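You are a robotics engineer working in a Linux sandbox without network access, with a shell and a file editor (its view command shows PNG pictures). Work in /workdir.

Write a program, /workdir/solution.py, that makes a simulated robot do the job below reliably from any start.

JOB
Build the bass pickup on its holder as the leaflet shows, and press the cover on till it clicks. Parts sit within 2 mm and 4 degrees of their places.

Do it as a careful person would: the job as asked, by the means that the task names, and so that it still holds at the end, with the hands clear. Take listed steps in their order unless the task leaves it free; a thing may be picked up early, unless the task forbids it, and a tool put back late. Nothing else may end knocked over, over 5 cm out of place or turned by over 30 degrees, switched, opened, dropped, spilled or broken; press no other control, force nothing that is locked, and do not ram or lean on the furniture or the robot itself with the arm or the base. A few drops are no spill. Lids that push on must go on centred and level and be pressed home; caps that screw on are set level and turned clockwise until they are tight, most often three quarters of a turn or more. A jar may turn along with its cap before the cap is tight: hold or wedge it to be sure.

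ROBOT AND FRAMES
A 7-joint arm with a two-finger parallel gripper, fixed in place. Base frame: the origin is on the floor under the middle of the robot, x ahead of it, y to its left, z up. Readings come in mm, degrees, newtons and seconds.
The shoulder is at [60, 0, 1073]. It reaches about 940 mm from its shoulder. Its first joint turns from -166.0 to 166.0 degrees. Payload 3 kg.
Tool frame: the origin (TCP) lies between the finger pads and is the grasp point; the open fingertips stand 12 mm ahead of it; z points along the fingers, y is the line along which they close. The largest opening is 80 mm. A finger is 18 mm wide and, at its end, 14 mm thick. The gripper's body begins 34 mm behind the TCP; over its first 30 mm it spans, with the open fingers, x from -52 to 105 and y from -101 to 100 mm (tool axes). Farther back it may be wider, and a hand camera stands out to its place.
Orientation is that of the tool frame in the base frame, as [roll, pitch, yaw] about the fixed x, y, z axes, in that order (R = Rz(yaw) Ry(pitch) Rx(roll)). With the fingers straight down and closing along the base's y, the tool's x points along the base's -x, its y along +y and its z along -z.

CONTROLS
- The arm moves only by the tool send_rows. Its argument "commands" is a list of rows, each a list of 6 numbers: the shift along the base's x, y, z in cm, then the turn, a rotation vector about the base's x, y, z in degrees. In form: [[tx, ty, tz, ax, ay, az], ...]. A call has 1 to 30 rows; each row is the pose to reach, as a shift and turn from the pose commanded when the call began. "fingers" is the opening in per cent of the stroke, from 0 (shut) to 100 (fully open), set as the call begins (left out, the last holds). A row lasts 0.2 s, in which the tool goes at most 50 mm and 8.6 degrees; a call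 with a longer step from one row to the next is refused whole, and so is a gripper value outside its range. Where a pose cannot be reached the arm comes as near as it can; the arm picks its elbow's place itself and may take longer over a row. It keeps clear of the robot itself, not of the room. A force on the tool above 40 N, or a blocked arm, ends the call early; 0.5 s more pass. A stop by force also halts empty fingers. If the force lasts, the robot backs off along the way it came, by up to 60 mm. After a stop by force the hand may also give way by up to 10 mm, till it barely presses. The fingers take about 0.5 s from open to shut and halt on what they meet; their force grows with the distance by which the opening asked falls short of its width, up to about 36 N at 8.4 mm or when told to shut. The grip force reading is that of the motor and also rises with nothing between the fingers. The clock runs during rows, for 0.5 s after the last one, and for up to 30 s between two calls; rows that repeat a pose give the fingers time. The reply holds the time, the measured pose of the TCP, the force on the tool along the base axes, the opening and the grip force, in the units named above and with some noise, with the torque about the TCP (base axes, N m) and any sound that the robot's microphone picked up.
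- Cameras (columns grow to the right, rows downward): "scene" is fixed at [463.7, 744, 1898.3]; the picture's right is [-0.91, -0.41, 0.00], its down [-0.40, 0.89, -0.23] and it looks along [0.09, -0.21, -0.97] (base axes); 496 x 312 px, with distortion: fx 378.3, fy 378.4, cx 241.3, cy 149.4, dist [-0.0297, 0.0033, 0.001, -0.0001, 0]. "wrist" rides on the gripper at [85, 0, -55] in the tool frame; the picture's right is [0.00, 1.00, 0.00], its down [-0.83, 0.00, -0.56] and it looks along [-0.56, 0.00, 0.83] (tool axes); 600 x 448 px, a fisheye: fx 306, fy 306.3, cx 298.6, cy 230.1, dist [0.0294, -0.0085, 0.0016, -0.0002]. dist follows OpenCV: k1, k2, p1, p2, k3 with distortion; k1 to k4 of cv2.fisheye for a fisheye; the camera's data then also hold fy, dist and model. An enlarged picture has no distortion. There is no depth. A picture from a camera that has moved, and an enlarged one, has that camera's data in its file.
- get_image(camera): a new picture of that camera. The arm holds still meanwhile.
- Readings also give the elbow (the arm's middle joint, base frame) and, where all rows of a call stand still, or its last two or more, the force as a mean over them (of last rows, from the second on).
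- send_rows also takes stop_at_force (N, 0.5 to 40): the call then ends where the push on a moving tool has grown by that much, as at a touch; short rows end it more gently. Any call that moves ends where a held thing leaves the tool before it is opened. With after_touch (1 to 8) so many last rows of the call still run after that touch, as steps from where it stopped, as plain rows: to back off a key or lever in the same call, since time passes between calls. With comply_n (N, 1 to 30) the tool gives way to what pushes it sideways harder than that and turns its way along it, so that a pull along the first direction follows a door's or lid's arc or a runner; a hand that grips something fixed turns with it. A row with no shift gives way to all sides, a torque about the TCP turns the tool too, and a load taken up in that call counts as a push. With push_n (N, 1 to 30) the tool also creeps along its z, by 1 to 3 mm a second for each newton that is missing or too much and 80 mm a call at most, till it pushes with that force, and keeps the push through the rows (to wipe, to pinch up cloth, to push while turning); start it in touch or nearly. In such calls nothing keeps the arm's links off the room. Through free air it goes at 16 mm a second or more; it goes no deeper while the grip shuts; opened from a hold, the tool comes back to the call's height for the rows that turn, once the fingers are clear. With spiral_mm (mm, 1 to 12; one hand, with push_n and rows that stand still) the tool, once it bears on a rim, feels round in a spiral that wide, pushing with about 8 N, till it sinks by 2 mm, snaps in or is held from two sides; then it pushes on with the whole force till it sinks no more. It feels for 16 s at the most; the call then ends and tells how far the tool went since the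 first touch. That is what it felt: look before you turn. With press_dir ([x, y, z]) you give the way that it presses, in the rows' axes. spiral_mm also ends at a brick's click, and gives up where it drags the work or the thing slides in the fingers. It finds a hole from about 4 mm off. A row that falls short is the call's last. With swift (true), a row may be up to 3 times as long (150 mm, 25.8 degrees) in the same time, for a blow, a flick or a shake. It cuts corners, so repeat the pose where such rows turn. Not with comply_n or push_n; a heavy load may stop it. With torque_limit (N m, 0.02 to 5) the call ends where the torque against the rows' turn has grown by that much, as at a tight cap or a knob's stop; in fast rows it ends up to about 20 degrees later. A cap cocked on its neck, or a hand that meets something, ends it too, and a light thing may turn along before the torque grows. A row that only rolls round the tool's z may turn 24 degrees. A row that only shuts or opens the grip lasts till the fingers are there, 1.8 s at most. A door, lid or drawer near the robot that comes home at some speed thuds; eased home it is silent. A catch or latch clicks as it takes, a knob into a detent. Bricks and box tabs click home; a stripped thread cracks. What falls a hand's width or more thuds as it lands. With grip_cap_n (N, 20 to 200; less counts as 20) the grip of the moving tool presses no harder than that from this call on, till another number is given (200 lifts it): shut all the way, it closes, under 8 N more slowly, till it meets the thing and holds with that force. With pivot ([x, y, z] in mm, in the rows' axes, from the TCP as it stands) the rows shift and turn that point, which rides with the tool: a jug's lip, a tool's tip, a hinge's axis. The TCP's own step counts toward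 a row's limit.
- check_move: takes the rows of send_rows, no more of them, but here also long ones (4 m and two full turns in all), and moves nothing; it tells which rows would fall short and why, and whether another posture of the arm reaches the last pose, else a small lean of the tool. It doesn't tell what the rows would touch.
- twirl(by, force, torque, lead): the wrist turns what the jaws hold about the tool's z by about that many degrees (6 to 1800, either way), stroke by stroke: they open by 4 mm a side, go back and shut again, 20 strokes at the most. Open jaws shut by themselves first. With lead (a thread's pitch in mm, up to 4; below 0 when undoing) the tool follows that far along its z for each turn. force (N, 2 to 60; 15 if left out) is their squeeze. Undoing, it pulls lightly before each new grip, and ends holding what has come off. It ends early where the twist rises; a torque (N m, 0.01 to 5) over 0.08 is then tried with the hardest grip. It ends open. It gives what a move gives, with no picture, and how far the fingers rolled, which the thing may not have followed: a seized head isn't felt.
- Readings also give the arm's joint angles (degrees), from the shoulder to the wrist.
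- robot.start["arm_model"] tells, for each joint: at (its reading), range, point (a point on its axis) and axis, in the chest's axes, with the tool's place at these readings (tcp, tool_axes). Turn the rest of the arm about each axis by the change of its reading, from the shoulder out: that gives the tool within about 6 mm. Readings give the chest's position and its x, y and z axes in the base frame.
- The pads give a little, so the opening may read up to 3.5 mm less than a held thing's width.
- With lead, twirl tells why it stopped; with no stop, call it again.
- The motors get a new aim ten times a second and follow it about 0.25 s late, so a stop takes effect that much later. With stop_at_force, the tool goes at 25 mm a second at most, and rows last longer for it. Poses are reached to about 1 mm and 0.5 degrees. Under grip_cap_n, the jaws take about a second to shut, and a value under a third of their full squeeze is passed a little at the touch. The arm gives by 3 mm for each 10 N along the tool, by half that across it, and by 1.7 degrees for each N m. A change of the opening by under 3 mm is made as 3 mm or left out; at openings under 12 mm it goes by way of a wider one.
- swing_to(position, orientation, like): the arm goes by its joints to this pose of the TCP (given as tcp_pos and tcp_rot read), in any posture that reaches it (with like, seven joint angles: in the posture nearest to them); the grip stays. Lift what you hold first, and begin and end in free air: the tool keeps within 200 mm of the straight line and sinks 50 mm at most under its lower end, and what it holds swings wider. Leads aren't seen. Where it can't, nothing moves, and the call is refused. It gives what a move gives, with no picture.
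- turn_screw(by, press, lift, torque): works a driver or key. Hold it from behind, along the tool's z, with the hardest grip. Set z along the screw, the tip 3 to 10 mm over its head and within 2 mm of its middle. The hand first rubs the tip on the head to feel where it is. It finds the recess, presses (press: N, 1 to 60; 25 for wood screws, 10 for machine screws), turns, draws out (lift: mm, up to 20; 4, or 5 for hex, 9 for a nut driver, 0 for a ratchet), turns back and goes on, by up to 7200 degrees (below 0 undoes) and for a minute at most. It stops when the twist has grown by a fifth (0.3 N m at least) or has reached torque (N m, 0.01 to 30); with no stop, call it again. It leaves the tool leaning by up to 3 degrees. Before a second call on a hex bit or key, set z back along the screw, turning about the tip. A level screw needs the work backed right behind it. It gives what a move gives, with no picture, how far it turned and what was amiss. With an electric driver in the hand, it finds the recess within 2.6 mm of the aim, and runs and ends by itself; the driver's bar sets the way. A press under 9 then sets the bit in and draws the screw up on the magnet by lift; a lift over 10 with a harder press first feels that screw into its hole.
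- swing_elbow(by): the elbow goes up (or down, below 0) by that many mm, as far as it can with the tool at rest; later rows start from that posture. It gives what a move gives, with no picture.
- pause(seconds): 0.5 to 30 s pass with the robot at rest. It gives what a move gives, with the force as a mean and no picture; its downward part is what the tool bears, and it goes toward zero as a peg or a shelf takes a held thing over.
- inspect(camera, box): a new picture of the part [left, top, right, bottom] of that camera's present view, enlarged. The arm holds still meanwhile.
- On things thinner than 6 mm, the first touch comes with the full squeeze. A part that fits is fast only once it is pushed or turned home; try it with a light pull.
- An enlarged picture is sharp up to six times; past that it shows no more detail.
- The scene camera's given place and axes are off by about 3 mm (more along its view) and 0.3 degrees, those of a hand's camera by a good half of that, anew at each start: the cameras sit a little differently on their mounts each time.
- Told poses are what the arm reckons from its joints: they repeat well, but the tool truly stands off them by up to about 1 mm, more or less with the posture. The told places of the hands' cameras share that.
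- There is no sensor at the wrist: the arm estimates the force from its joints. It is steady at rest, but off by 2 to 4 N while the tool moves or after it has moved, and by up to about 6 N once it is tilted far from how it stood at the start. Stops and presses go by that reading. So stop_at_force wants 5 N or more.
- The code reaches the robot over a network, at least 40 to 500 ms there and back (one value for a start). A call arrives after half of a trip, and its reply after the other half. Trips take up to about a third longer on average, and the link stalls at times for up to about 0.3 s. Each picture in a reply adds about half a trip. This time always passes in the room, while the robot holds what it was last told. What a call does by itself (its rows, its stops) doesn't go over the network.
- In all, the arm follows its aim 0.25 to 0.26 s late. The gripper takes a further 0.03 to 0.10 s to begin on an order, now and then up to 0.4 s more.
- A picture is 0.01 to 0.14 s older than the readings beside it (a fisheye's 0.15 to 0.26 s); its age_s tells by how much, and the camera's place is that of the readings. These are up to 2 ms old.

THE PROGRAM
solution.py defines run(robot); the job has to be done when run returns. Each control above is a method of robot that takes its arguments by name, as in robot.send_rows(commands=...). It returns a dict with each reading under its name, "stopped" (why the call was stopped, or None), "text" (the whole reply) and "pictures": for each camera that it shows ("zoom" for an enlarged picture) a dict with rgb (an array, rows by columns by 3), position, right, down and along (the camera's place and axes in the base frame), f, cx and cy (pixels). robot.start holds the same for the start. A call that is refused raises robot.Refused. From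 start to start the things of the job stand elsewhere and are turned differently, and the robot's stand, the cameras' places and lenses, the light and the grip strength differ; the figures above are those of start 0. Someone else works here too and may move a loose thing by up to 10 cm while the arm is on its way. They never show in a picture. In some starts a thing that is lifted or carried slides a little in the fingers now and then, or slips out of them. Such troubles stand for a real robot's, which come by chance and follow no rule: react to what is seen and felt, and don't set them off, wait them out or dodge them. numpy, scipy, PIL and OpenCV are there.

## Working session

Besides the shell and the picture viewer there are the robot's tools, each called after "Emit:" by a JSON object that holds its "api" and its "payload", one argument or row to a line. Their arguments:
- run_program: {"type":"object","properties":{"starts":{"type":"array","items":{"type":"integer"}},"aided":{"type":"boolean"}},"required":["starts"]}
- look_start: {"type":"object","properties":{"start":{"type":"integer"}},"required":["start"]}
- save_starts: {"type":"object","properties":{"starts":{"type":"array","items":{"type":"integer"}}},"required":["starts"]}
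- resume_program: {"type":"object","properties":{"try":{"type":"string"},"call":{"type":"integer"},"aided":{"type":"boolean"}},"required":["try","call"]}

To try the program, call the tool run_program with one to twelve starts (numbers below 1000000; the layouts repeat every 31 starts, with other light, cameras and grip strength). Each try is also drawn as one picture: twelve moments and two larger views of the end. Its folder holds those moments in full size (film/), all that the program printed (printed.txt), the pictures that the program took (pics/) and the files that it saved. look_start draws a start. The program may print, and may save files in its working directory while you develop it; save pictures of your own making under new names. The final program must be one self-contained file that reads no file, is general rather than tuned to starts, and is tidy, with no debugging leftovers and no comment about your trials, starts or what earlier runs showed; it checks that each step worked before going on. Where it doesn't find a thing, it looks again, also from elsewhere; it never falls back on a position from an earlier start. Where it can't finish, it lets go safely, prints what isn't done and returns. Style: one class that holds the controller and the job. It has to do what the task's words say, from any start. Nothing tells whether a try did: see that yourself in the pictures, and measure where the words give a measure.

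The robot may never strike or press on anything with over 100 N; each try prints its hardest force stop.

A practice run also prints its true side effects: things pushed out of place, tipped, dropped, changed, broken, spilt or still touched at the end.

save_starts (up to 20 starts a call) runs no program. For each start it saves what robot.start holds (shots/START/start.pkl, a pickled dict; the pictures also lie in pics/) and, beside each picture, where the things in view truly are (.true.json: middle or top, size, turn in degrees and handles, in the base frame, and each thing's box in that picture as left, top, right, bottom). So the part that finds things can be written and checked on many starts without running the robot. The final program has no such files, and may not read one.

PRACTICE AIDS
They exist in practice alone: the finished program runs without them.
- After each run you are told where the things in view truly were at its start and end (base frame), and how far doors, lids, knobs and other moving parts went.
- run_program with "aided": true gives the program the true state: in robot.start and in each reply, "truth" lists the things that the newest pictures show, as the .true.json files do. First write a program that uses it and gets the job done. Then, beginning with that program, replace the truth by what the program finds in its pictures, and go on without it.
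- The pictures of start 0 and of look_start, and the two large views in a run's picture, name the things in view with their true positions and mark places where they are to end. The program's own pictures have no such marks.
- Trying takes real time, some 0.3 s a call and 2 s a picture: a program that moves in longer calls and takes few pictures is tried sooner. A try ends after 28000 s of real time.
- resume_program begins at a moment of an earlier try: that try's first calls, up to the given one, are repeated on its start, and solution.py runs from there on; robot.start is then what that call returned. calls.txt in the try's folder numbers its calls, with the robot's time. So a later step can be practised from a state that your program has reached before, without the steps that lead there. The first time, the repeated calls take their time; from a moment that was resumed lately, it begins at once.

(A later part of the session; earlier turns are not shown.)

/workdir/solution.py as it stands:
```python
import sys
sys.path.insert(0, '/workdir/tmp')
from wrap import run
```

```bash
cd /workdir; sed -n 1,370p src/f_job.py
```

```text
# ---------------------------------------------------------------- the job

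HOVER = 55
SEEN, GLIMPSED = 0.33, 0.25
PATIENCE, MOST_STEPS = 24, 90
VIEWPOINTS = [(0, 0), (-110, 0), (110, 0), (0, 90), (0, -90)]
PULLS = [pose(turn=UP * angle)[:3, 0] * length for angle in range(0, 360, 24) for length in (30, 60, 90)]


class PickupBuilder:
    """Drives the arm and builds the pickup.

    InterruptedError stands for a mishap that another try can mend, RuntimeError for one that ends the job.
    """

    def __init__(self, robot):
        self.robot, self.arm = robot, arm_model(robot.start)
        self.held = self.bare = self.mishap = None
        self.shaken = False
        self.note(robot.start)
        self.aim = self.tool
        self.lens = robot.start["pictures"]["wrist"]
        self.camera = inv(self.tool) @ camera_pose(self.lens)
        self.fixtures, self.built, self.loose = [], [], []
        self.decoys, self.refused, self.balked = [], [], []
        self.viewpoints, self.fallen = cycle(VIEWPOINTS), set()

    # -------------------------------------------------------- moving

    def note(self, reply, aim=None, touching=False):
        """Takes in the readings after a call, and checks that the arm arrived and still holds its part."""
        self.tool = pose(reply["tcp_pos"], Rotation.from_euler("xyz", reply["tcp_rot"], True).as_rotvec(True))
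        self.joints, self.opening, self.reply = np.array(reply["joint angles"]), reply["grip_width"], reply
        if aim is not None:
            self.aim = self.tool if reply["stopped"] else aim
        if "leant on" in reply["text"]:
            self.mishap = "the arm brushed against something"
        if self.held and (self.opening < self.held.pick.way.least or "left the tool" in (reply["stopped"] or "")):
            self.fallen.add(self.held.shape.name)
            self.held, self.shaken = None, True
            raise InterruptedError("the part slipped out of the fingers")
        if aim is not None and reply["stopped"] and not touching:
            self.shaken = True
            raise InterruptedError(f"the arm was stopped: {reply['stopped']}")

    def send(self, steps, opening=None, **options):
        """Runs rows, given in mm and degrees from the present aim."""
        steps = np.array(steps, float)
        if opening is not None:
            options["fingers"] = float(np.clip(opening / 0.8, 0, 100))
        try:
            reply = self.robot.send_rows(commands=(steps / (10, 10, 10, 1, 1, 1)).tolist(), **options)
        except self.robot.Refused as refusal:
            raise InterruptedError(f"a move was refused: {refusal}") from refusal
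        self.note(reply, nudged(self.aim, steps[-1]), "stop_at_force" in options)

    def move(self, goal, pace=16, rest=0, **options):
        step = step_between(self.aim, goal)
        count = int(np.clip(np.ceil(max(norm(step[:3]) / pace, norm(step[3:]) / 6)), 1, 30 - rest))
        self.send(np.outer(np.minimum(np.arange(1, count + rest + 1) / count, 1), step), **options)

    def feel(self, goal, force=7, pace=2):
        """Moves slowly till the tool meets something. Returns how far over the goal it ended."""
        self.move(goal, pace, stop_at_force=force)
        return self.tool[2, 3] - goal[2, 3]

    def line_up(self, goal):
        """Brings the held part's ends over those of the goal pose.

        Small steps are lost to the joints' friction, so each correction starts with a lift.
        """
        ends = np.outer(SIDES, AHEAD * self.held.shape.size[0])
        self.move(goal @ inv(self.held.in_hand), rest=3)
        for _ in range(6):
            miss = apply(goal, ends) - apply(self.tool @ self.held.in_hand, ends)
            if norm(miss[:, :2], axis=1).max() < 0.3:
                break
            step = 0.6 * step_between(self.tool, goal @ inv(self.held.in_hand)) * (1, 1, 0, 1, 1, 1)
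            self.send([step + (0, 0, 3, 0, 0, 0)] + [step] * 4)

    def set_fingers(self, opening):
        if abs(opening - self.opening) > 1:
            self.send(np.zeros((2, 6)), opening)

    def try_swing(self, posture, T):
        """Whether the arm went by its joints to the posture. The elbow swivels less than asked, so it asks for more."""
        turn = Rotation.from_matrix(T[:3, :3]).as_euler("xyz", degrees=True)
        like = follow(self.arm, [posture * (1, 1, 1.055, 1, 1, 1, 1)], [T], keep_swivel=True)[0][0]
        like = like if abs(like - posture).max() < 12 else posture
        try:
            reply = self.robot.swing_to(position=T[:3, 3].tolist(), orientation=turn.tolist(), like=like.tolist())
        except self.robot.Refused:
            self.refused.append(posture)
            return False
        self.note(reply, T)
        return True

    def things(self, but=None):
        return [other for other in self.fixtures + self.built + self.loose if other is not but]

    def arm_room(self, postures):
        return arm_gap(self.arm, postures, self.things())

    def bodies_at(self, T):
        carried = [thing(self.held.shape, T @ self.held.in_hand)] if self.held else []
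        return hand(T, self.opening) + carried

    def route(self, goal):
        """Postures by which the arm swings to the goal posture without touching anything."""
        ends, others = np.array([self.joints, goal]), self.things()
        shifts = [(0, 25), (0, 60), (0, 120), (60, 120), (0, 220), (120, 220), (200, 350)]
        between = np.repeat(np.linspace(*ends, 5), len(shifts), 0)
        lifted = [pose(unit((self.arm.points[0] - T[:3, 3]) * (1, 1, 0)) * back + UP * rise) @ T
                  for T, (back, rise) in zip(tool_poses(self.arm, between), cycle(shifts))]
        vias, reached = follow(self.arm, between, lifted, keep_swivel=True)
        nodes = np.vstack([ends, vias[reached]])
        arm_rooms = self.arm_room(ends) - 2
        hand_rooms = np.array([room_for(self.bodies_at(T), others) - 1 for T in tool_poses(self.arm, ends)])

        def is_clear(a, b):
            """Room may be as scarce as at the route's ends only near them."""
            postures = np.linspace(nodes[a], nodes[b], int(abs(nodes[a] - nodes[b]) @ (4, 4, 2, 3, 2, 2, 1) / 10) + 3)
            away = np.maximum(abs(postures[:, None] - ends).sum(2) - 15, 0)
            arm_needs, hand_needs = (arm_rooms + 0.2 * away).min(1), (hand_rooms + 0.1 * away).min(1)
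            return (self.arm_room(postures) > np.minimum(arm_needs, 14)).all() and all(
                room_for(self.bodies_at(T), others) > min(need, 8)
                for T, need in zip(tool_poses(self.arm, postures), hand_needs))

        queue, done = [(0, [0])], set()
        while queue:
            cost, path = heappop(queue)
            if path[-1] in done or len(path) > 1 and not is_clear(*path[-2:]):
                continue
            if path[-1] == 1:
                return nodes[path[1:]]
            done.add(path[-1])
            for k, node in enumerate(nodes):
                left = norm(node - nodes[path[-1]]) + norm(node - goal) - norm(nodes[path[-1]] - goal)
                heappush(queue, (cost + left + 15, path + [k]))
        self.refused.append(goal)
        raise InterruptedError("there is no clear way for the arm")

    def travel(self, posture, T):
        """Swings to the posture in short stretches, since a long swing may stray from the checked way."""
        stops = [self.joints]
        for via in self.route(posture):
            stops += list(np.linspace(stops[-1], via, int(abs(via - stops[-1]).max() / 45) + 2)[1:])
        for stop in stops[1:-1]:
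            self.try_swing(stop, tool_poses(self.arm, stop)[0])
        if not self.try_swing(posture, T):
            if abs(posture - self.joints).max() > 20:
                raise InterruptedError("the arm cannot take the planned posture")
            self.move(T, rest=1)

    def travel_beside(self, posture, T):
        """Swings to one side of the tool pose, from where the hand does not hide what lies below."""
        goals = [T @ pose(LEFT * 28 * side) for side in (*SIDES, 0)]
        postures, reached = follow(self.arm, [posture] * 3, goals, keep_swivel=True)
        rooms = np.minimum(self.arm_room(postures), 30)
        rooms += [30 * (room_for(self.bodies_at(goal), self.things()) > 5) for goal in goals]
        best = np.where(reached, rooms - (0, 0, 12), -np.inf).argmax() if reached.any() else 2
        self.travel(postures[best], goals[best])

    def reach(self, goals, rise, least):
        """For each tool pose, the best posture for coming down on it from rise above, and its cost."""
        goals, swivels = np.repeat(goals, len(SWIVELS), 0), np.tile(SWIVELS, len(goals))
        above, usable = postures_for(self.arm, raised(goals, rise), swivels)
        room = self.arm_room(above)
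        usable &= room > least
        if rise and usable.any():
            below, reached = follow(self.arm, above[usable], goals[usable])
            room[usable] = np.minimum(room[usable], self.arm_room(below)) - 1e3 * ~reached
        costs = 25 / np.clip(room + 6, 1, 50) + 0.004 * abs(swivels) + 0.002 * abs(above - self.joints).sum(1)
        costs += sum(2 * (abs(above - posture)[:, :4].max(1) < 15) for posture in self.refused)
        costs = np.where(usable & (room > least), costs, np.inf).reshape(-1, len(SWIVELS))
        return above.reshape(len(costs), -1, 7)[np.arange(len(costs)), costs.argmin(1)], costs.min(1)

    def reachable(self, options, rise, least=3):
        """The options whose tool pose the arm can take, each with its posture, the cheapest first."""
        goals = np.array([option.tool for option in options])
        postures, costs = self.reach(goals, rise, least) if options else ([], [])
        for option, posture, cost in zip(options, postures, costs):
            option.posture, option.cost = posture, option.cost + cost
        return sorted((option for option in options if option.cost < np.inf), key=lambda option: option.cost)

    # -------------------------------------------------------- seeing

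    def zoom(self, box):
        self.note(self.robot.pause(seconds=0.5))
        picture = self.robot.inspect(camera="wrist", box=[int(v) for v in box])["pictures"]["zoom"]
        return make_view(picture["rgb"], self.tool @ self.camera, picture["f"], (picture["cx"], picture["cy"]),
                         hand(self.tool, self.opening)[:2] + self.fixtures[2:])

    def look(self, points, margin=6):
        """An enlarged wrist picture that holds the points."""
        local = apply(inv(self.tool @ self.camera), points)
        angles = np.arctan2(norm(local[:, :2], axis=1), local[:, 2])[:, None]
        radii = self.lens["f"] * angles * (1 + self.lens["dist"][0] * angles ** 2)
        pixels = (self.lens["cx"], self.lens["cy"]) + radii * unit(local[:, :2])
        size = np.array(self.lens["rgb"].shape[1::-1])
        low, high = np.clip([pixels.min(0), pixels.max(0)], 0, size)
        half = np.clip((high - low).max() / 2 + margin, 50, 170)
        centre = np.clip((low + high) / 2, half, size - half)
        return self.zoom([*(centre - half), *(centre + half)])

    def look_at(self, *things, margin=12):
        return self.look(np.vstack([points_of(one) for one in things]), margin)

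    def calibrate(self):
        """Finds how the wrist camera truly sits, from where it sees the open finger pads."""
        pads, views = pads_shape(self.opening), []
        for side in SIDES:
            views.append(self.look(apply(self.tool, np.array([[0, side * (self.opening / 2 + 4), 3]]))))
            views[-1].covers = []
        ray = unit(self.camera[:3, 3])
        starts = [self.tool @ pose(np.cross(ray, LEFT) * a + LEFT * b + ray * c)
                  for a, b, c in product((-2, 0, 2), (-2.5, 0, 2.5), (-2, 2))]
        T, score = max((fit(pads, T, views, (3, 2, 1.5, 1, 0.6), (3, 3, 3, 0.2, 0.2, 0.2), expected=self.tool)
                        for T in starts), key=lambda result: result[1])
        if score > 0.45:
            self.camera = inv(T) @ self.tool @ self.camera
        return score > 0.45

    def outlooks(self, eye, headings):
        """Tool poses that put the camera at eye or nearer to the robot, with the fingers out of its view down."""
        inward = unit((self.arm.points[0] - eye) * (1, 1, 0))
        for retreat, rise in ((0, 0), (50, 0), (100, 30), (150, 80), (220, 150)):
            tools = [pose(eye + inward * retreat + UP * rise, UP * angle) @ DOWN @ pose(turn=LEFT * 20)
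                     @ pose(-self.camera[:3, 3]) for angle in headings]
            yield from self.reachable([Record(tool=T, cost=0) for T in tools
                                       if room_for(self.bodies_at(T), self.things()) > 10], 0)

    def overlook(self, eye, headings):
        if (outlook := next(self.outlooks(eye, headings), None)) is None:
            raise InterruptedError("the camera cannot be brought over the bench")
        self.travel(outlook.posture, outlook.tool)

    def share_seen(self, T, part):
        """How much of the part's outline the camera would see with the open hand at T."""
        view = Record(rgb=self.lens["rgb"], T=T @ self.camera, f=self.lens["f"], covers=hand(T, 80)[:2],
                      centre=np.array([self.lens["cx"], self.lens["cy"]]))
        places, _, facing = outline(part.shape, part.T, view, self.things(but=part))
        return len(places) / facing

    def stereo_pairs(self, part, pick):
        """Pairs of (posture, tool pose) side by side over the part, first over the grasp if there is one."""
        outlooks = chain([Record(tool=raised(pick.tool, HOVER), posture=pick.posture)] if pick else [],
                         self.outlooks(middle(part.shape, part.T) + UP * 170, range(0, 360, 20)))
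        for outlook in outlooks:
            tools = [outlook.tool @ pose(LEFT * 26 * side) for side in SIDES]
            postures, reached = follow(self.arm, [outlook.posture] * 2, tools, keep_swivel=True)
            rooms = [room_for(hand(T, 80), self.things()) for T in tools]
            if reached.all() and min(*self.arm_room(postures), *rooms) > 7:
                yield list(zip(postures, tools))

    def behold(self, part, pick=None):
        """Takes two views of the part, from the first pair of places that shows it well, else from the best."""
        pair = max(islice(self.stereo_pairs(part, pick), 20), default=None,
                   key=lambda pair: min(0.6, *(self.share_seen(T, part) for _, T in pair)))
        if pair is None:
            raise InterruptedError(f"the camera cannot be brought over the {part.shape.name}")
        self.set_fingers(80)
        views = []
        for posture, T in pair:
            self.travel(posture, T)
            views.append(self.look_at(part, margin=35))
        return views

    def find_fixtures(self):
        picture = self.robot.start["pictures"]["scene"]
        scene = make_view(picture["rgb"], camera_pose(picture), picture["f"], (picture["cx"], picture["cy"]))
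        eye, along = scene.T[:3, 3], scene.T[:3, 2]
        centre = eye + along * (BENCH - eye[2]) / along[2]
        self.move(raised(self.aim, max(0, BENCH + 410 - self.aim[2, 3])), pace=40, opening=80)
        calibrated = False
        for shift in ((0, 0), (-150, 0), (0, 150), (0, -150), (150, 0)):
            self.overlook(centre + (*shift, 490), range(0, 360, 15))
            calibrated = calibrated or self.calibrate()
            view = self.zoom((110, 0, 490, 330))
            bird = bird_view([view], pose((*view.T[:2, 3], BENCH)), 450, 450, 1.4)
            found = [propose(form, pose(), bird, 2.5, range(0, 360, 3), 1)[0] for form in (HOLDER, BOARD)]
            holder, board = (thing(form, fit(form, T, [view], (6, 4, 3, 2), (8, 8, 0.5, 0.1, 0.1, 3))[0])
                             for form, (T, _) in zip((HOLDER, BOARD), found))
            shifts = np.array([pose((x, y, 0)) @ LEAN for x in range(-168, 169, 8) for y in range(100, 240, 5)])
            poses = np.concatenate([holder.T @ pose(turn=UP * (side + turn)) @ shifts
                                    for side in (0, 180) for turn in range(-10, 11, 2)])
            scores = match(LEAFLET, poses, view, 3) + match(LEAFLET, poses, scene, 2)
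            if calibrated and found[0][1] > 0.38 and found[1][1] > 0.3 and scores.max() > 0.45:
                self.fixtures = [holder, board, thing(LEAFLET, fit_leaflet(poses[scores.argmax()], view)[0])]
                return
        raise RuntimeError("the holder, the parts board and the leaflet were not all found")

    def work_area(self):
        """A frame on the bench amid the parts, with its x along the bench, away from the parts board."""
        holder, board = self.fixtures[0].T, self.fixtures[1].T
        turn = heading(holder[:3, 0]) + 180 * (apply(inv(holder), board[:3, 3])[0] > 0)
        return pose((*holder[:2, 3], BENCH), UP * turn) @ pose(AHEAD * 30)

    def survey(self):
        """Finds the loose parts and the bare bench anew, from the next viewpoint."""
        area = self.work_area()
        headings = [heading(area[:3, 0]) + side * 90 + k for side in SIDES for k in (-15, 0, 15)]
        self.set_fingers(80)
        self.overlook(apply(area, np.r_[next(self.viewpoints), 450]), headings)
        views = [self.look(apply(area, np.array([(x + s * half, t * 150, 0) for s in SIDES for t in SIDES])), 0)
                 for x, half in ((0, 330), (-190, 120), (0, 120), (190, 120))]
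        bird = bird_view(views, area, 330, 180, 0.5)
        for fixture in self.fixtures[bool(self.built):2]:
            fixture.T = fit(fixture.shape, fixture.T, [bird], (4, 2, 1.2), (4, 4, 0.3, 0.1, 0.1, 2))[0]
        self.follow_leaflet(views[0])
        self.loose = find_parts(bird, self.fixtures, self.built, self.decoys, self.fallen)
        self.bare = Record(view=bird, mask=bare_bench(bird, self.loose))

    def follow_leaflet(self, view):
        """Keeps track of the leaflet, which stands loose."""
        leaflet, view = self.fixtures[2], Record(**{**vars(view), "covers": view.covers[:2]})
        poses = np.array([nudged(leaflet.T, (x, y, 0, 0, 0, turn))
                          for x, y, turn in product(range(-60, 61, 6), range(-60, 61, 6), range(-16, 17, 2))])
        starts = leaflet.T, poses[match(LEAFLET, poses, view, 3).argmax()]
        T, score = max((fit_leaflet(T, view) for T in starts), key=lambda result: result[1])
        leaflet.T = T if score > 0.3 else leaflet.T

    def is_bare(self, body, wide=False):
        """Whether the last survey saw plain bench under the body and round it."""
        points = points_of(body) * (1, 1, 0) + UP * BENCH
        pixels = project(self.bare.view, points[None])
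        return inside(self.bare.view, pixels, 30).all() and sample(self.bare.mask, pixels).min() > 12.5 + 60 * wide

    def locate(self, part, views, rough=False):
        """Fits a resting part to the views, and checks that it is there."""
        result = fit_resting(part, views, self.things(but=part), rough)
        sunk = lowest(thing(part.shape, result.T)) < BENCH - 4
        if sunk or result.score < (KINDS[part.shape.name].sure if rough else SEEN):
            self.decoys.append(part)
            self.loose = [other for other in self.loose if other is not part]
            raise InterruptedError(f"the {part.shape.name} is not where it was")
        part.T, part.eye = result.T, views[-1].T[:3, 3]

    def check_hold(self, view=None):
        """Notes how the part lies in the fingers. If it has swung there, or is not made out, it is to be taken anew.

        Only a part that hangs by one end is free to swing.
        """
        part, pick = self.held, self.held.pick
        if pick.way.hangs:
            return
        held = fit_held(part, self.tool, view or self.look_at(self.bodies_at(self.tool)[-1]))
        if held.score > GLIMPSED:
            part.in_hand = inv(self.tool) @ held.T
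        if norm(step_between(pick.grasp, inv(part.in_hand))[3:]) > 12 or pick.firm and held.score <= GLIMPSED:
            pick.grasp, pick.firm, self.shaken = inv(part.in_hand), False, True
            raise InterruptedError(f"the {part.shape.name} has slid in the fingers")

    def sight(self, base, seat, earlier=()):
        """Looks at the held part and its seat, and fits both the part and its base. Returns the view."""
        view = self.look_at(self.bodies_at(self.tool)[-1], thing(self.held.shape, base.T @ seat), margin=25)
        self.check_hold(view)
        view.covers.append(self.bodies_at(self.tool)[-1])
        above = [other for other in self.built if other.T[2, 3] > base.T[2, 3] - 1 and other is not base]
        below = best_fit(base.shape, [base.T], [*earlier, view], (1.5, 1.5, 1, 0.3, 0.3, 1), above)
        if below.score > SEEN:
            base.T = below.T
        if below.score < GLIMPSED and not earlier:
            self.held.pick.firm, self.shaken = False, True
            raise InterruptedError(f"the {base.shape.name} is not where it was")
        return view

    # -------------------------------------------------------- planning

    def base_of(self, part):
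```

```bash
cd /workdir; sed -n 370,730p src/f_job.py
```

```text
    def base_of(self, part):
        return next(other for other in self.fixtures + self.built if other.shape is KINDS[part.shape.name].base)

    def seats(self, part):
        """The free places for the part, both ways round."""
        places = [self.base_of(part).T @ pose(seat) for seat in KINDS[part.shape.name].seats]
        taken = [other.T for other in self.built if other.shape is part.shape]
        return [T @ turn for T in places for turn in spins(180)
                if all(norm((T - other)[:2, 3]) > 9 for other in taken)]

    def picks(self, part, others, firm):
        """The grasps that the hand and the arm can take, the best first."""
        kind, options = KINDS[part.shape.name], []
        lying = spun(part.T, self.fixtures[0].T[:3, 0]) if part.shape is POLE else part.T
        for turn, way in product(kind.alike, kind.grips):
            T = lying @ turn
            frame = T @ way.frame
            if tilt(frame) > 45 + 10 * way.hangs or part.shape is POLE and abs(frame[2, 1]) > 0.15:
                continue
            for (k, squeeze), offset, pitch in product(enumerate(squeezes(part.shape, T, way)), way.offsets, PITCHES):
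                grasp = grasp_pose(way, offset, pitch)
                tool = T @ squeeze @ grasp
                flaws = k + 2 * sum(old.way is way and norm((old.tool - tool)[:3, 3]) < 10 for old in self.balked)
                cost = 0.03 * (abs(offset) + abs(pitch - kind.pitch)) + 0.02 * tilt(frame) + 1.5 * flaws
                options.append(Record(T=T, squeeze=squeeze, grasp=grasp, way=way, pitch=pitch, tool=tool,
                                      firm=way.firm and not flaws, cost=cost, opening=None))
        options = self.reachable([pick for pick in options if pick.firm >= firm], HOVER - 15)
        queue = [(pick.cost, k) for k, pick in enumerate(options)]
        while queue:
            pick = options[(k := heappop(queue)[1])]
            if pick.opening:
                yield pick
                continue
            for stroke in (10, 5):
                room = room_for(hand(raised(pick.tool, 2.5), pick.way.width + stroke, stroke), others)
                if room > (2 if stroke == 10 else 0.5):
                    pick.opening = pick.way.width + stroke
                    pick.cost += 3 / min(room, 3) - stroke / 10
                    heappush(queue, (pick.cost, k))
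                    break

    def placings(self, part, pick, targets, rise):
        """The targets (pose, cost) at which the grasp can let go of the part, the best first."""
        others = self.things(but=part)
        places = self.reachable([Record(T=T, tool=T @ pick.grasp, cost=cost) for T, cost in targets], rise)
        for place in places:
            place.room = room_for(hand(raised(place.tool, 2), pick.way.width + 6, 6), others)
            if place.room > 0.5:
                place.cost += 2 / min(place.room, 2) + 0.002 * abs(place.posture - pick.posture).sum()
                yield place

    def best_seat(self, part, pick):
        kind = KINDS[part.shape.name]
        targets = [(raised(T, kind.drop), 0) for T in self.seats(part) if pick.firm]
        return min(self.placings(part, pick, targets, kind.entry + 20 - kind.drop),
                   key=lambda place: place.cost, default=None)

    def best_spot(self, part, pick):
        """A free spot on the bench to set the part down on, from where it can be taken well."""
        setting = setting_down(part.shape, pick)
        area, others, targets = self.work_area() @ pose(UP * -BENCH), self.things(but=part), []
        for x, y, turn in product(range(-100, 181, 28), range(-100, 101, 25), range(0, 360, 40)):
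            spot = area @ pose((x, y, 0), UP * turn)
            body = thing(part.shape, spot @ setting.rests)
            if self.is_bare(body, wide=pick.way.hangs) and (room := gap(body, others, 30)) > 8:
                targets.append((spot @ setting.T, 0.005 * self.range_of(spot) - 0.1 * room))
        places = (place for place in self.placings(part, pick, targets, HOVER - 15) if place.room > 2)
        for place in islice(places, 40):
            place.rests = place.T @ inv(setting.T) @ setting.rests
            if self.grasp_cost(part, place.rests) < 4 + 3 * pick.way.hangs:
                return place
        return None

    def range_of(self, T):
        return norm(T[:2, 3] - self.arm.points[0, :2])

    def grasp_cost(self, part, T):
        """How hard it would be to grasp the part at T: firmly if it is upright, else so as to right it."""
        upright = is_upright(part.shape, T)
        picks = self.picks(thing(part.shape, T), self.things(but=part), firm=upright)
        return next((pick.cost for pick in picks if upright or setting_down(part.shape, pick).cost < 100), 12)

    def plan_seating(self, part):
        """A grasp with which the part can be taken and seated, or None."""
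        plans = []
        for pick in islice(self.picks(part, self.things(but=part), firm=True), 60):
            if place := self.best_seat(part, pick):
                plans.append((pick.cost + place.cost, len(plans), pick))
            if len(plans) == 4:
                break
        return min(plans)[2] if plans else None

    def plan_moving(self, part):
        """A grasp with which the part can be set down upright on a free spot, or None."""
        picks = sorted(islice(self.picks(part, self.things(but=part), firm=False), 100),
                       key=lambda pick: pick.cost + 0.1 * setting_down(part.shape, pick).cost)
        return next((pick for pick in picks[:3] + picks[3::12] if self.best_spot(part, pick)), None)

    def plan(self, part):
        return part.shape is ORDER[len(self.built)] and self.plan_seating(part) or self.plan_moving(part)

    def hooks(self, part):
        """Ways to set the corner of one open finger on the part's top, in a hole if it has one; the best first."""
        points, options = points_of(part), []
        top = pose((*middle(part.shape, part.T)[:2], BENCH + np.ptp(points[:, 2])))
        for x, turn, pitch, roll in product(KINDS[part.shape.name].catches, range(0, 360, 8),
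                                            (15, 35, 45, 52, 59, 66), (20, -20, 8, -8)):
            tool = top @ pose(part.T[:3, 0] * (x, x, 0), UP * turn) @ hook_pose(pitch, roll)
            options.append(Record(tool=tool, cost=0.02 * (pitch + abs(x)) + 8 / abs(roll)))
        return (hook for hook in self.reachable(options, 12, least=-2)
                if room_for(hand(hook.tool, 80), self.things(but=part)) > 2)

    def plan_drag(self, part):
        """A hook and a pull that bring the part within the hand's reach, or nearer to it."""
        hooks, others, drags = list(islice(self.hooks(part), 40)), self.things(but=part), []
        least = min(6, gap(thing(part.shape, raised(part.T, 2)), others) - 1)
        for pull in PULLS if hooks else ():
            path = [thing(part.shape, pose(pull * share + UP * 2) @ part.T) for share in np.linspace(0.1, 1, 10)]
            slides = self.is_bare(path[-1]) and all(gap(body, others) > least for body in path)
            if slides and (hook := self.hook_for(pull, hooks, others)):
                cost = 0.3 * hook.cost + 0.02 * self.range_of(path[-1].T) - 0.05 * gap(path[-1], others, 30)
                pick = next(self.picks(thing(part.shape, pose(pull) @ part.T), others, firm=False), None)
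                drags.append(Record(hook=hook, pull=pull, cost=cost + (pick.cost if pick else 12)))
        return min(drags, key=lambda drag: drag.cost, default=None)

    def hook_for(self, pull, hooks, others):
        """The first of the hooks from which arm and hand can make the pull, or None."""
        paths = np.array([[pose(pull * share) @ hook.tool for share in np.linspace(0, 1, 6)] for hook in hooks])
        starts = np.repeat([hook.posture for hook in hooks], 6, 0)
        postures, reached = follow(self.arm, starts, np.concatenate(paths))
        rooms = np.where(reached, self.arm_room(postures), -np.inf).reshape(-1, 6)
        clear = rooms.min(1) > np.minimum(rooms[:, 0] - 1, 4)
        return next((hook for hook, path, usable in zip(hooks, paths, clear)
                     if usable and all(room_for(hand(T, 80), others) > 2 for T in path)), None)

    def blocker_of(self, part):
        """The loose part that lies on this one or keeps the fingers from it, or None."""
        neighbours = [other for other in self.loose if other is not part]
        if pick := next(self.picks(part, self.fixtures + self.built, firm=False), None):
            bodies = hand(pick.tool, pick.opening, 10)
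            return min((other for other in neighbours if gap(other, bodies) < 3),
                       key=lambda other: gap(other, bodies), default=None)
        return None

    # -------------------------------------------------------- handling

    def examine(self, part):
        """Looks at the part from close by. Returns the last view and a grasp, or None for the grasp."""
        views = self.behold(part, self.plan(part))
        self.locate(part, views, rough=True)
        return views[-1], self.plan(part)

    def take(self, part, pick, view):
        """Grips the part, lifts it and checks how it is held."""
        part.T, part.pick = pick.T, pick
        self.travel(pick.posture, raised(pick.tool, HOVER - 15))
        self.move(raised(pick.tool, 24), rest=3, opening=pick.opening)
        self.feel(raised(pick.tool, 2), pace=3)
        close_view = self.look_at(part)
        self.locate(part, [view, close_view])
        if is_gone(part, close_view, self.things(but=part)):
            raise InterruptedError(f"the {part.shape.name} has been moved")
        if self.feel(part.T @ pick.squeeze @ pick.grasp) > 2.5:
            self.balked.append(pick)
            raise InterruptedError(f"something keeps the fingers from the {part.shape.name}")
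        self.send(np.zeros((1, 6)), opening=0)
        if not pick.way.least < self.opening < pick.way.width + 1.5:
            self.set_fingers(pick.opening)
            self.decoys.append(part)
            raise InterruptedError(f"the fingers missed the {part.shape.name}")
        offset = step_between(inv(pick.grasp), inv(self.tool) @ part.T @ pick.squeeze)
        part.in_hand = nudged(inv(pick.grasp), offset * (1, 0, 1, 0, 1, 0))
        self.held, self.loose = part, [other for other in self.loose if other is not part]
        self.move(raised(self.aim, 8), pace=4)
        self.move(raised(self.aim, HOVER - 8))
        self.check_hold()

    def let_go(self):
        """Opens the fingers a little, lifts them clear and opens them wide.

        At a flat part the fingertips reach down to what lies below, so they rise a bit first, not to scrape it.
        """
        if self.held.shape is PLATE or self.held.shape is MAGNET:
            self.move(raised(self.aim, 2.5), rest=2)
        part, self.held = self.held, None
        part.T = self.tool @ part.in_hand
        self.set_fingers(part.pick.way.width + 6)
        self.move(raised(self.aim, 24), pace=8)
        self.move(raised(self.aim, 16), opening=80, rest=1)

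    def put_down(self):
        """Sets the held part down on a free spot of the bench."""
        part = self.held
        if (place := self.best_spot(part, part.pick)) is None:
            raise RuntimeError(f"there is no free spot for the {part.shape.name}")
        self.travel(place.posture, raised(place.tool, HOVER - 15))
        self.check_hold()
        goal = place.T @ inv(part.in_hand)
        self.move(raised(goal, 10))
        self.feel(raised(goal, -1), force=6)
        self.let_go()
        part.T = place.rests
        self.loose.append(part)

    def drag(self, hook, pull):
        """Draws a part over the bench with one finger, and looks where it has come to lie."""
        self.travel(hook.posture, raised(hook.tool, 12))
        self.feel(raised(hook.tool, -5), force=6, pace=1)
        self.move(raised(self.aim, -1), rest=1)
        self.feel(pose(pull) @ self.aim, force=18, pace=4)
        self.move(raised(self.aim, 25), pace=6)
        self.viewpoints = cycle(VIEWPOINTS)
        self.survey()

    def seat(self, place):
        """Carries the held part to its seat, sets it in and checks that it sits there."""
        part, kind, base = self.held, KINDS[self.held.shape.name], self.base_of(self.held)
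        seat = inv(base.T) @ raised(place.T, -kind.drop)
        self.travel_beside(place.posture, raised(place.tool, kind.entry + 20 - kind.drop))
        side_view = self.sight(base, seat)
        self.move(raised(base.T @ seat, kind.entry + 16) @ inv(part.in_hand))
        for shift in ((0, 0), (0, 0), (0.9, 0), (-0.9, 0), (0, 0.8), (0, -0.8)):
            self.move(raised(base.T @ seat, kind.entry + 4) @ inv(part.in_hand), pace=8)
            self.sight(base, seat, [side_view])
            self.line_up(raised(base.T @ seat @ pose((*shift, 0)), kind.entry + 1.5))
            if self.feel(raised(self.aim, kind.drop - kind.entry - 2.5), force=8, pace=1.5) < 2.6 + kind.proud:
                break
            self.move(raised(self.aim, kind.entry / 2), pace=4)
        else:
            part.pick.firm, self.shaken = False, True
            raise InterruptedError(f"the {part.shape.name} does not go into its seat")
        self.let_go()
        part.T = base.T @ seat
        (self.built if self.sits(part, [self.look_at(part, margin=25)]) else self.loose).append(part)

    def sits(self, part, views):
        """Whether the views show the part in the seat where it is supposed to be. Notes where it is."""
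        kind, seat = KINDS[part.shape.name], part.T
        result = fit_resting(part, views, [other for other in self.built if other is not part])
        ends = np.outer(SIDES, AHEAD * part.shape.size[0]) + UP * part.shape.size[2] / 2
        miss = apply(result.T, ends) - apply(seat, ends)
        good = norm(miss[:, :2], axis=1).max() < 2 and miss[:, 2].max() < 1.8 + kind.proud and tilt(result.T) < 5
        if result.score > SEEN and not (good and part.shape is POLE):
            part.T = levelled(result.T) if good else result.T
        return good and result.score > SEEN

    def review(self):
        """After a knock, counts the uppermost parts as loose again, till one is seen to sit in its place."""
        while self.shaken and self.built and not self.sits(self.built[-1], self.behold(self.built[-1])):
            self.loose.append(self.built.pop())
        self.shaken = False

    def press_cover(self):
        """Presses on the cover's long edges, beside the pole pieces, harder each time. Returns whether it clicked."""
        back = raised(self.built[-1].T, COVER.size[2])
        touches = self.reachable([Record(tool=back @ turn @ tip_pose(pitch), cost=0.02 * pitch)
                                  for turn, pitch in product(spins(180), (0, 10, 20, 30))], 20)
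        if not touches:
            raise RuntimeError("the fingers cannot reach the cover")
        touch = touches[0]
        self.set_fingers(13)
        self.travel(touch.posture, raised(touch.tool, 20))
        for force in (32, 35, 38):
            self.move(raised(touch.tool, 4))
            self.feel(raised(touch.tool, -20), force, pace=1)
            if re.search("heard:.*(snap|click)", self.reply["text"]):
                return True
        self.move(raised(touch.tool, 25), pace=8)
        self.loose.append(self.built.pop())
        print("Trying again: the cover did not click.")
        return False

    def advance(self):
        """Seats the next part, or first makes that possible: by moving it, or what is in its way."""
        form = ORDER[len(self.built)]
        if not self.held:
            parts = [part for part in self.loose if part.shape is form]
            if not parts:
                raise InterruptedError(f"the {form.name} was not found")
            part = max(parts, key=lambda part: part.score)
            view, pick = self.examine(part)
            if not pick and (blocker := self.blocker_of(part)):
                part = blocker
                view, pick = self.examine(part)
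            if not pick:
                if (drag := self.plan_drag(part)) is None:
                    self.decoys.append(part)
                    raise InterruptedError(f"the {part.shape.name} cannot be reached")
                return self.drag(drag.hook, drag.pull)
            self.take(part, pick, view)
        place = self.held.shape is form and self.best_seat(self.held, self.held.pick)
        return self.seat(place) if place else self.put_down()

    def lift(self):
        self.move(raised(self.aim, max(0, BENCH + 95 - self.aim[2, 3])), pace=10)

    def recover(self):
        """Lifts the hand clear and, once it is empty, looks over the work anew."""
        self.lift()
        if not self.fixtures:
            self.find_fixtures()
        if not self.held:
            self.review()
            self.survey()
            self.mishap = None

    def withdraw(self):
        """Sets down whatever is still held, and takes the open hand clear."""
        with suppress(InterruptedError, RuntimeError):
            if self.held:
                self.put_down()
        with suppress(InterruptedError):
            if self.held:
                self.feel(raised(self.aim, BENCH - lowest(self.bodies_at(self.aim)[-1])), pace=5)
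                self.let_go()
        with suppress(InterruptedError):
            self.lift()
            self.set_fingers(80)

    def build(self):
        """Works on till the cover clicks, or till many steps in a row have brought nothing."""
        idle = 0
        for _ in range(MOST_STEPS):
            count = len(self.built)
            try:
                if self.mishap or self.bare is None:
                    self.recover()
                if len(self.built) < len(ORDER):
                    self.advance()
                elif self.press_cover():
                    return
            except InterruptedError as mishap:
                print(f"Trying again: {mishap}.")
                self.mishap = mishap
            idle += 1
            if len(self.built) > count:
                idle, self.viewpoints = 0, cycle(VIEWPOINTS)
            if idle == PATIENCE:
                break
        raise RuntimeError(self.mishap or "the next part does not go into its seat")

    def run(self):
        try:
            self.build()
            print("The pickup is built, and its cover has clicked home.")
        except RuntimeError as trouble:
            left = [f"seat the {form.name}" for form in ORDER[len(self.built):]] + ["press the cover home"]
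            print(f"Giving up: {trouble}. Not done: {', '.join(left)}.")
        self.withdraw()


def run(robot):
    PickupBuilder(robot).run()
```

```bash
cd /workdir; cat src/*.py > solution.py; cp solution.py tmp/solution_060.py; awk 'length>120' solution.py | wc -l; python -c "
import ast,re
s=open('solution.py').read(); t=ast.parse(s)
print([n.name for n in t.body if isinstance(n,ast.ClassDef)])
import solution; print('ok')
"; grep -n -i -E "open\(|pickle|truth|debug|imwrite|\.save|start [0-9]|trial" solution.py; sed -n 1,30p solution.py
```

```text
0
['PickupBuilder']
ok
"""Builds a bass pickup on its holder: baseplate, magnet, coil, four pole pieces, cover.

Units are mm, degrees and newtons. A pose is a 4 x 4 matrix in the robot's base frame.
"""
import re
from contextlib import suppress
from functools import cache
from heapq import heappop, heappush
from itertools import chain, cycle, islice, product
from types import SimpleNamespace as Record

import cv2
import numpy as np
from numpy.linalg import inv, norm
from scipy.spatial.transform import Rotation

BENCH = 900.0
AHEAD, LEFT, UP = np.eye(3)
SIDES = (1, -1)


# ---------------------------------------------------------------- geometry

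def unit(v):
    return v / np.maximum(norm(v, axis=-1, keepdims=True), 1e-12)


def pose(place=(0, 0, 0), turn=(0, 0, 0)):
    """The pose with this place and this rotation vector."""
    T = np.eye(4)
```

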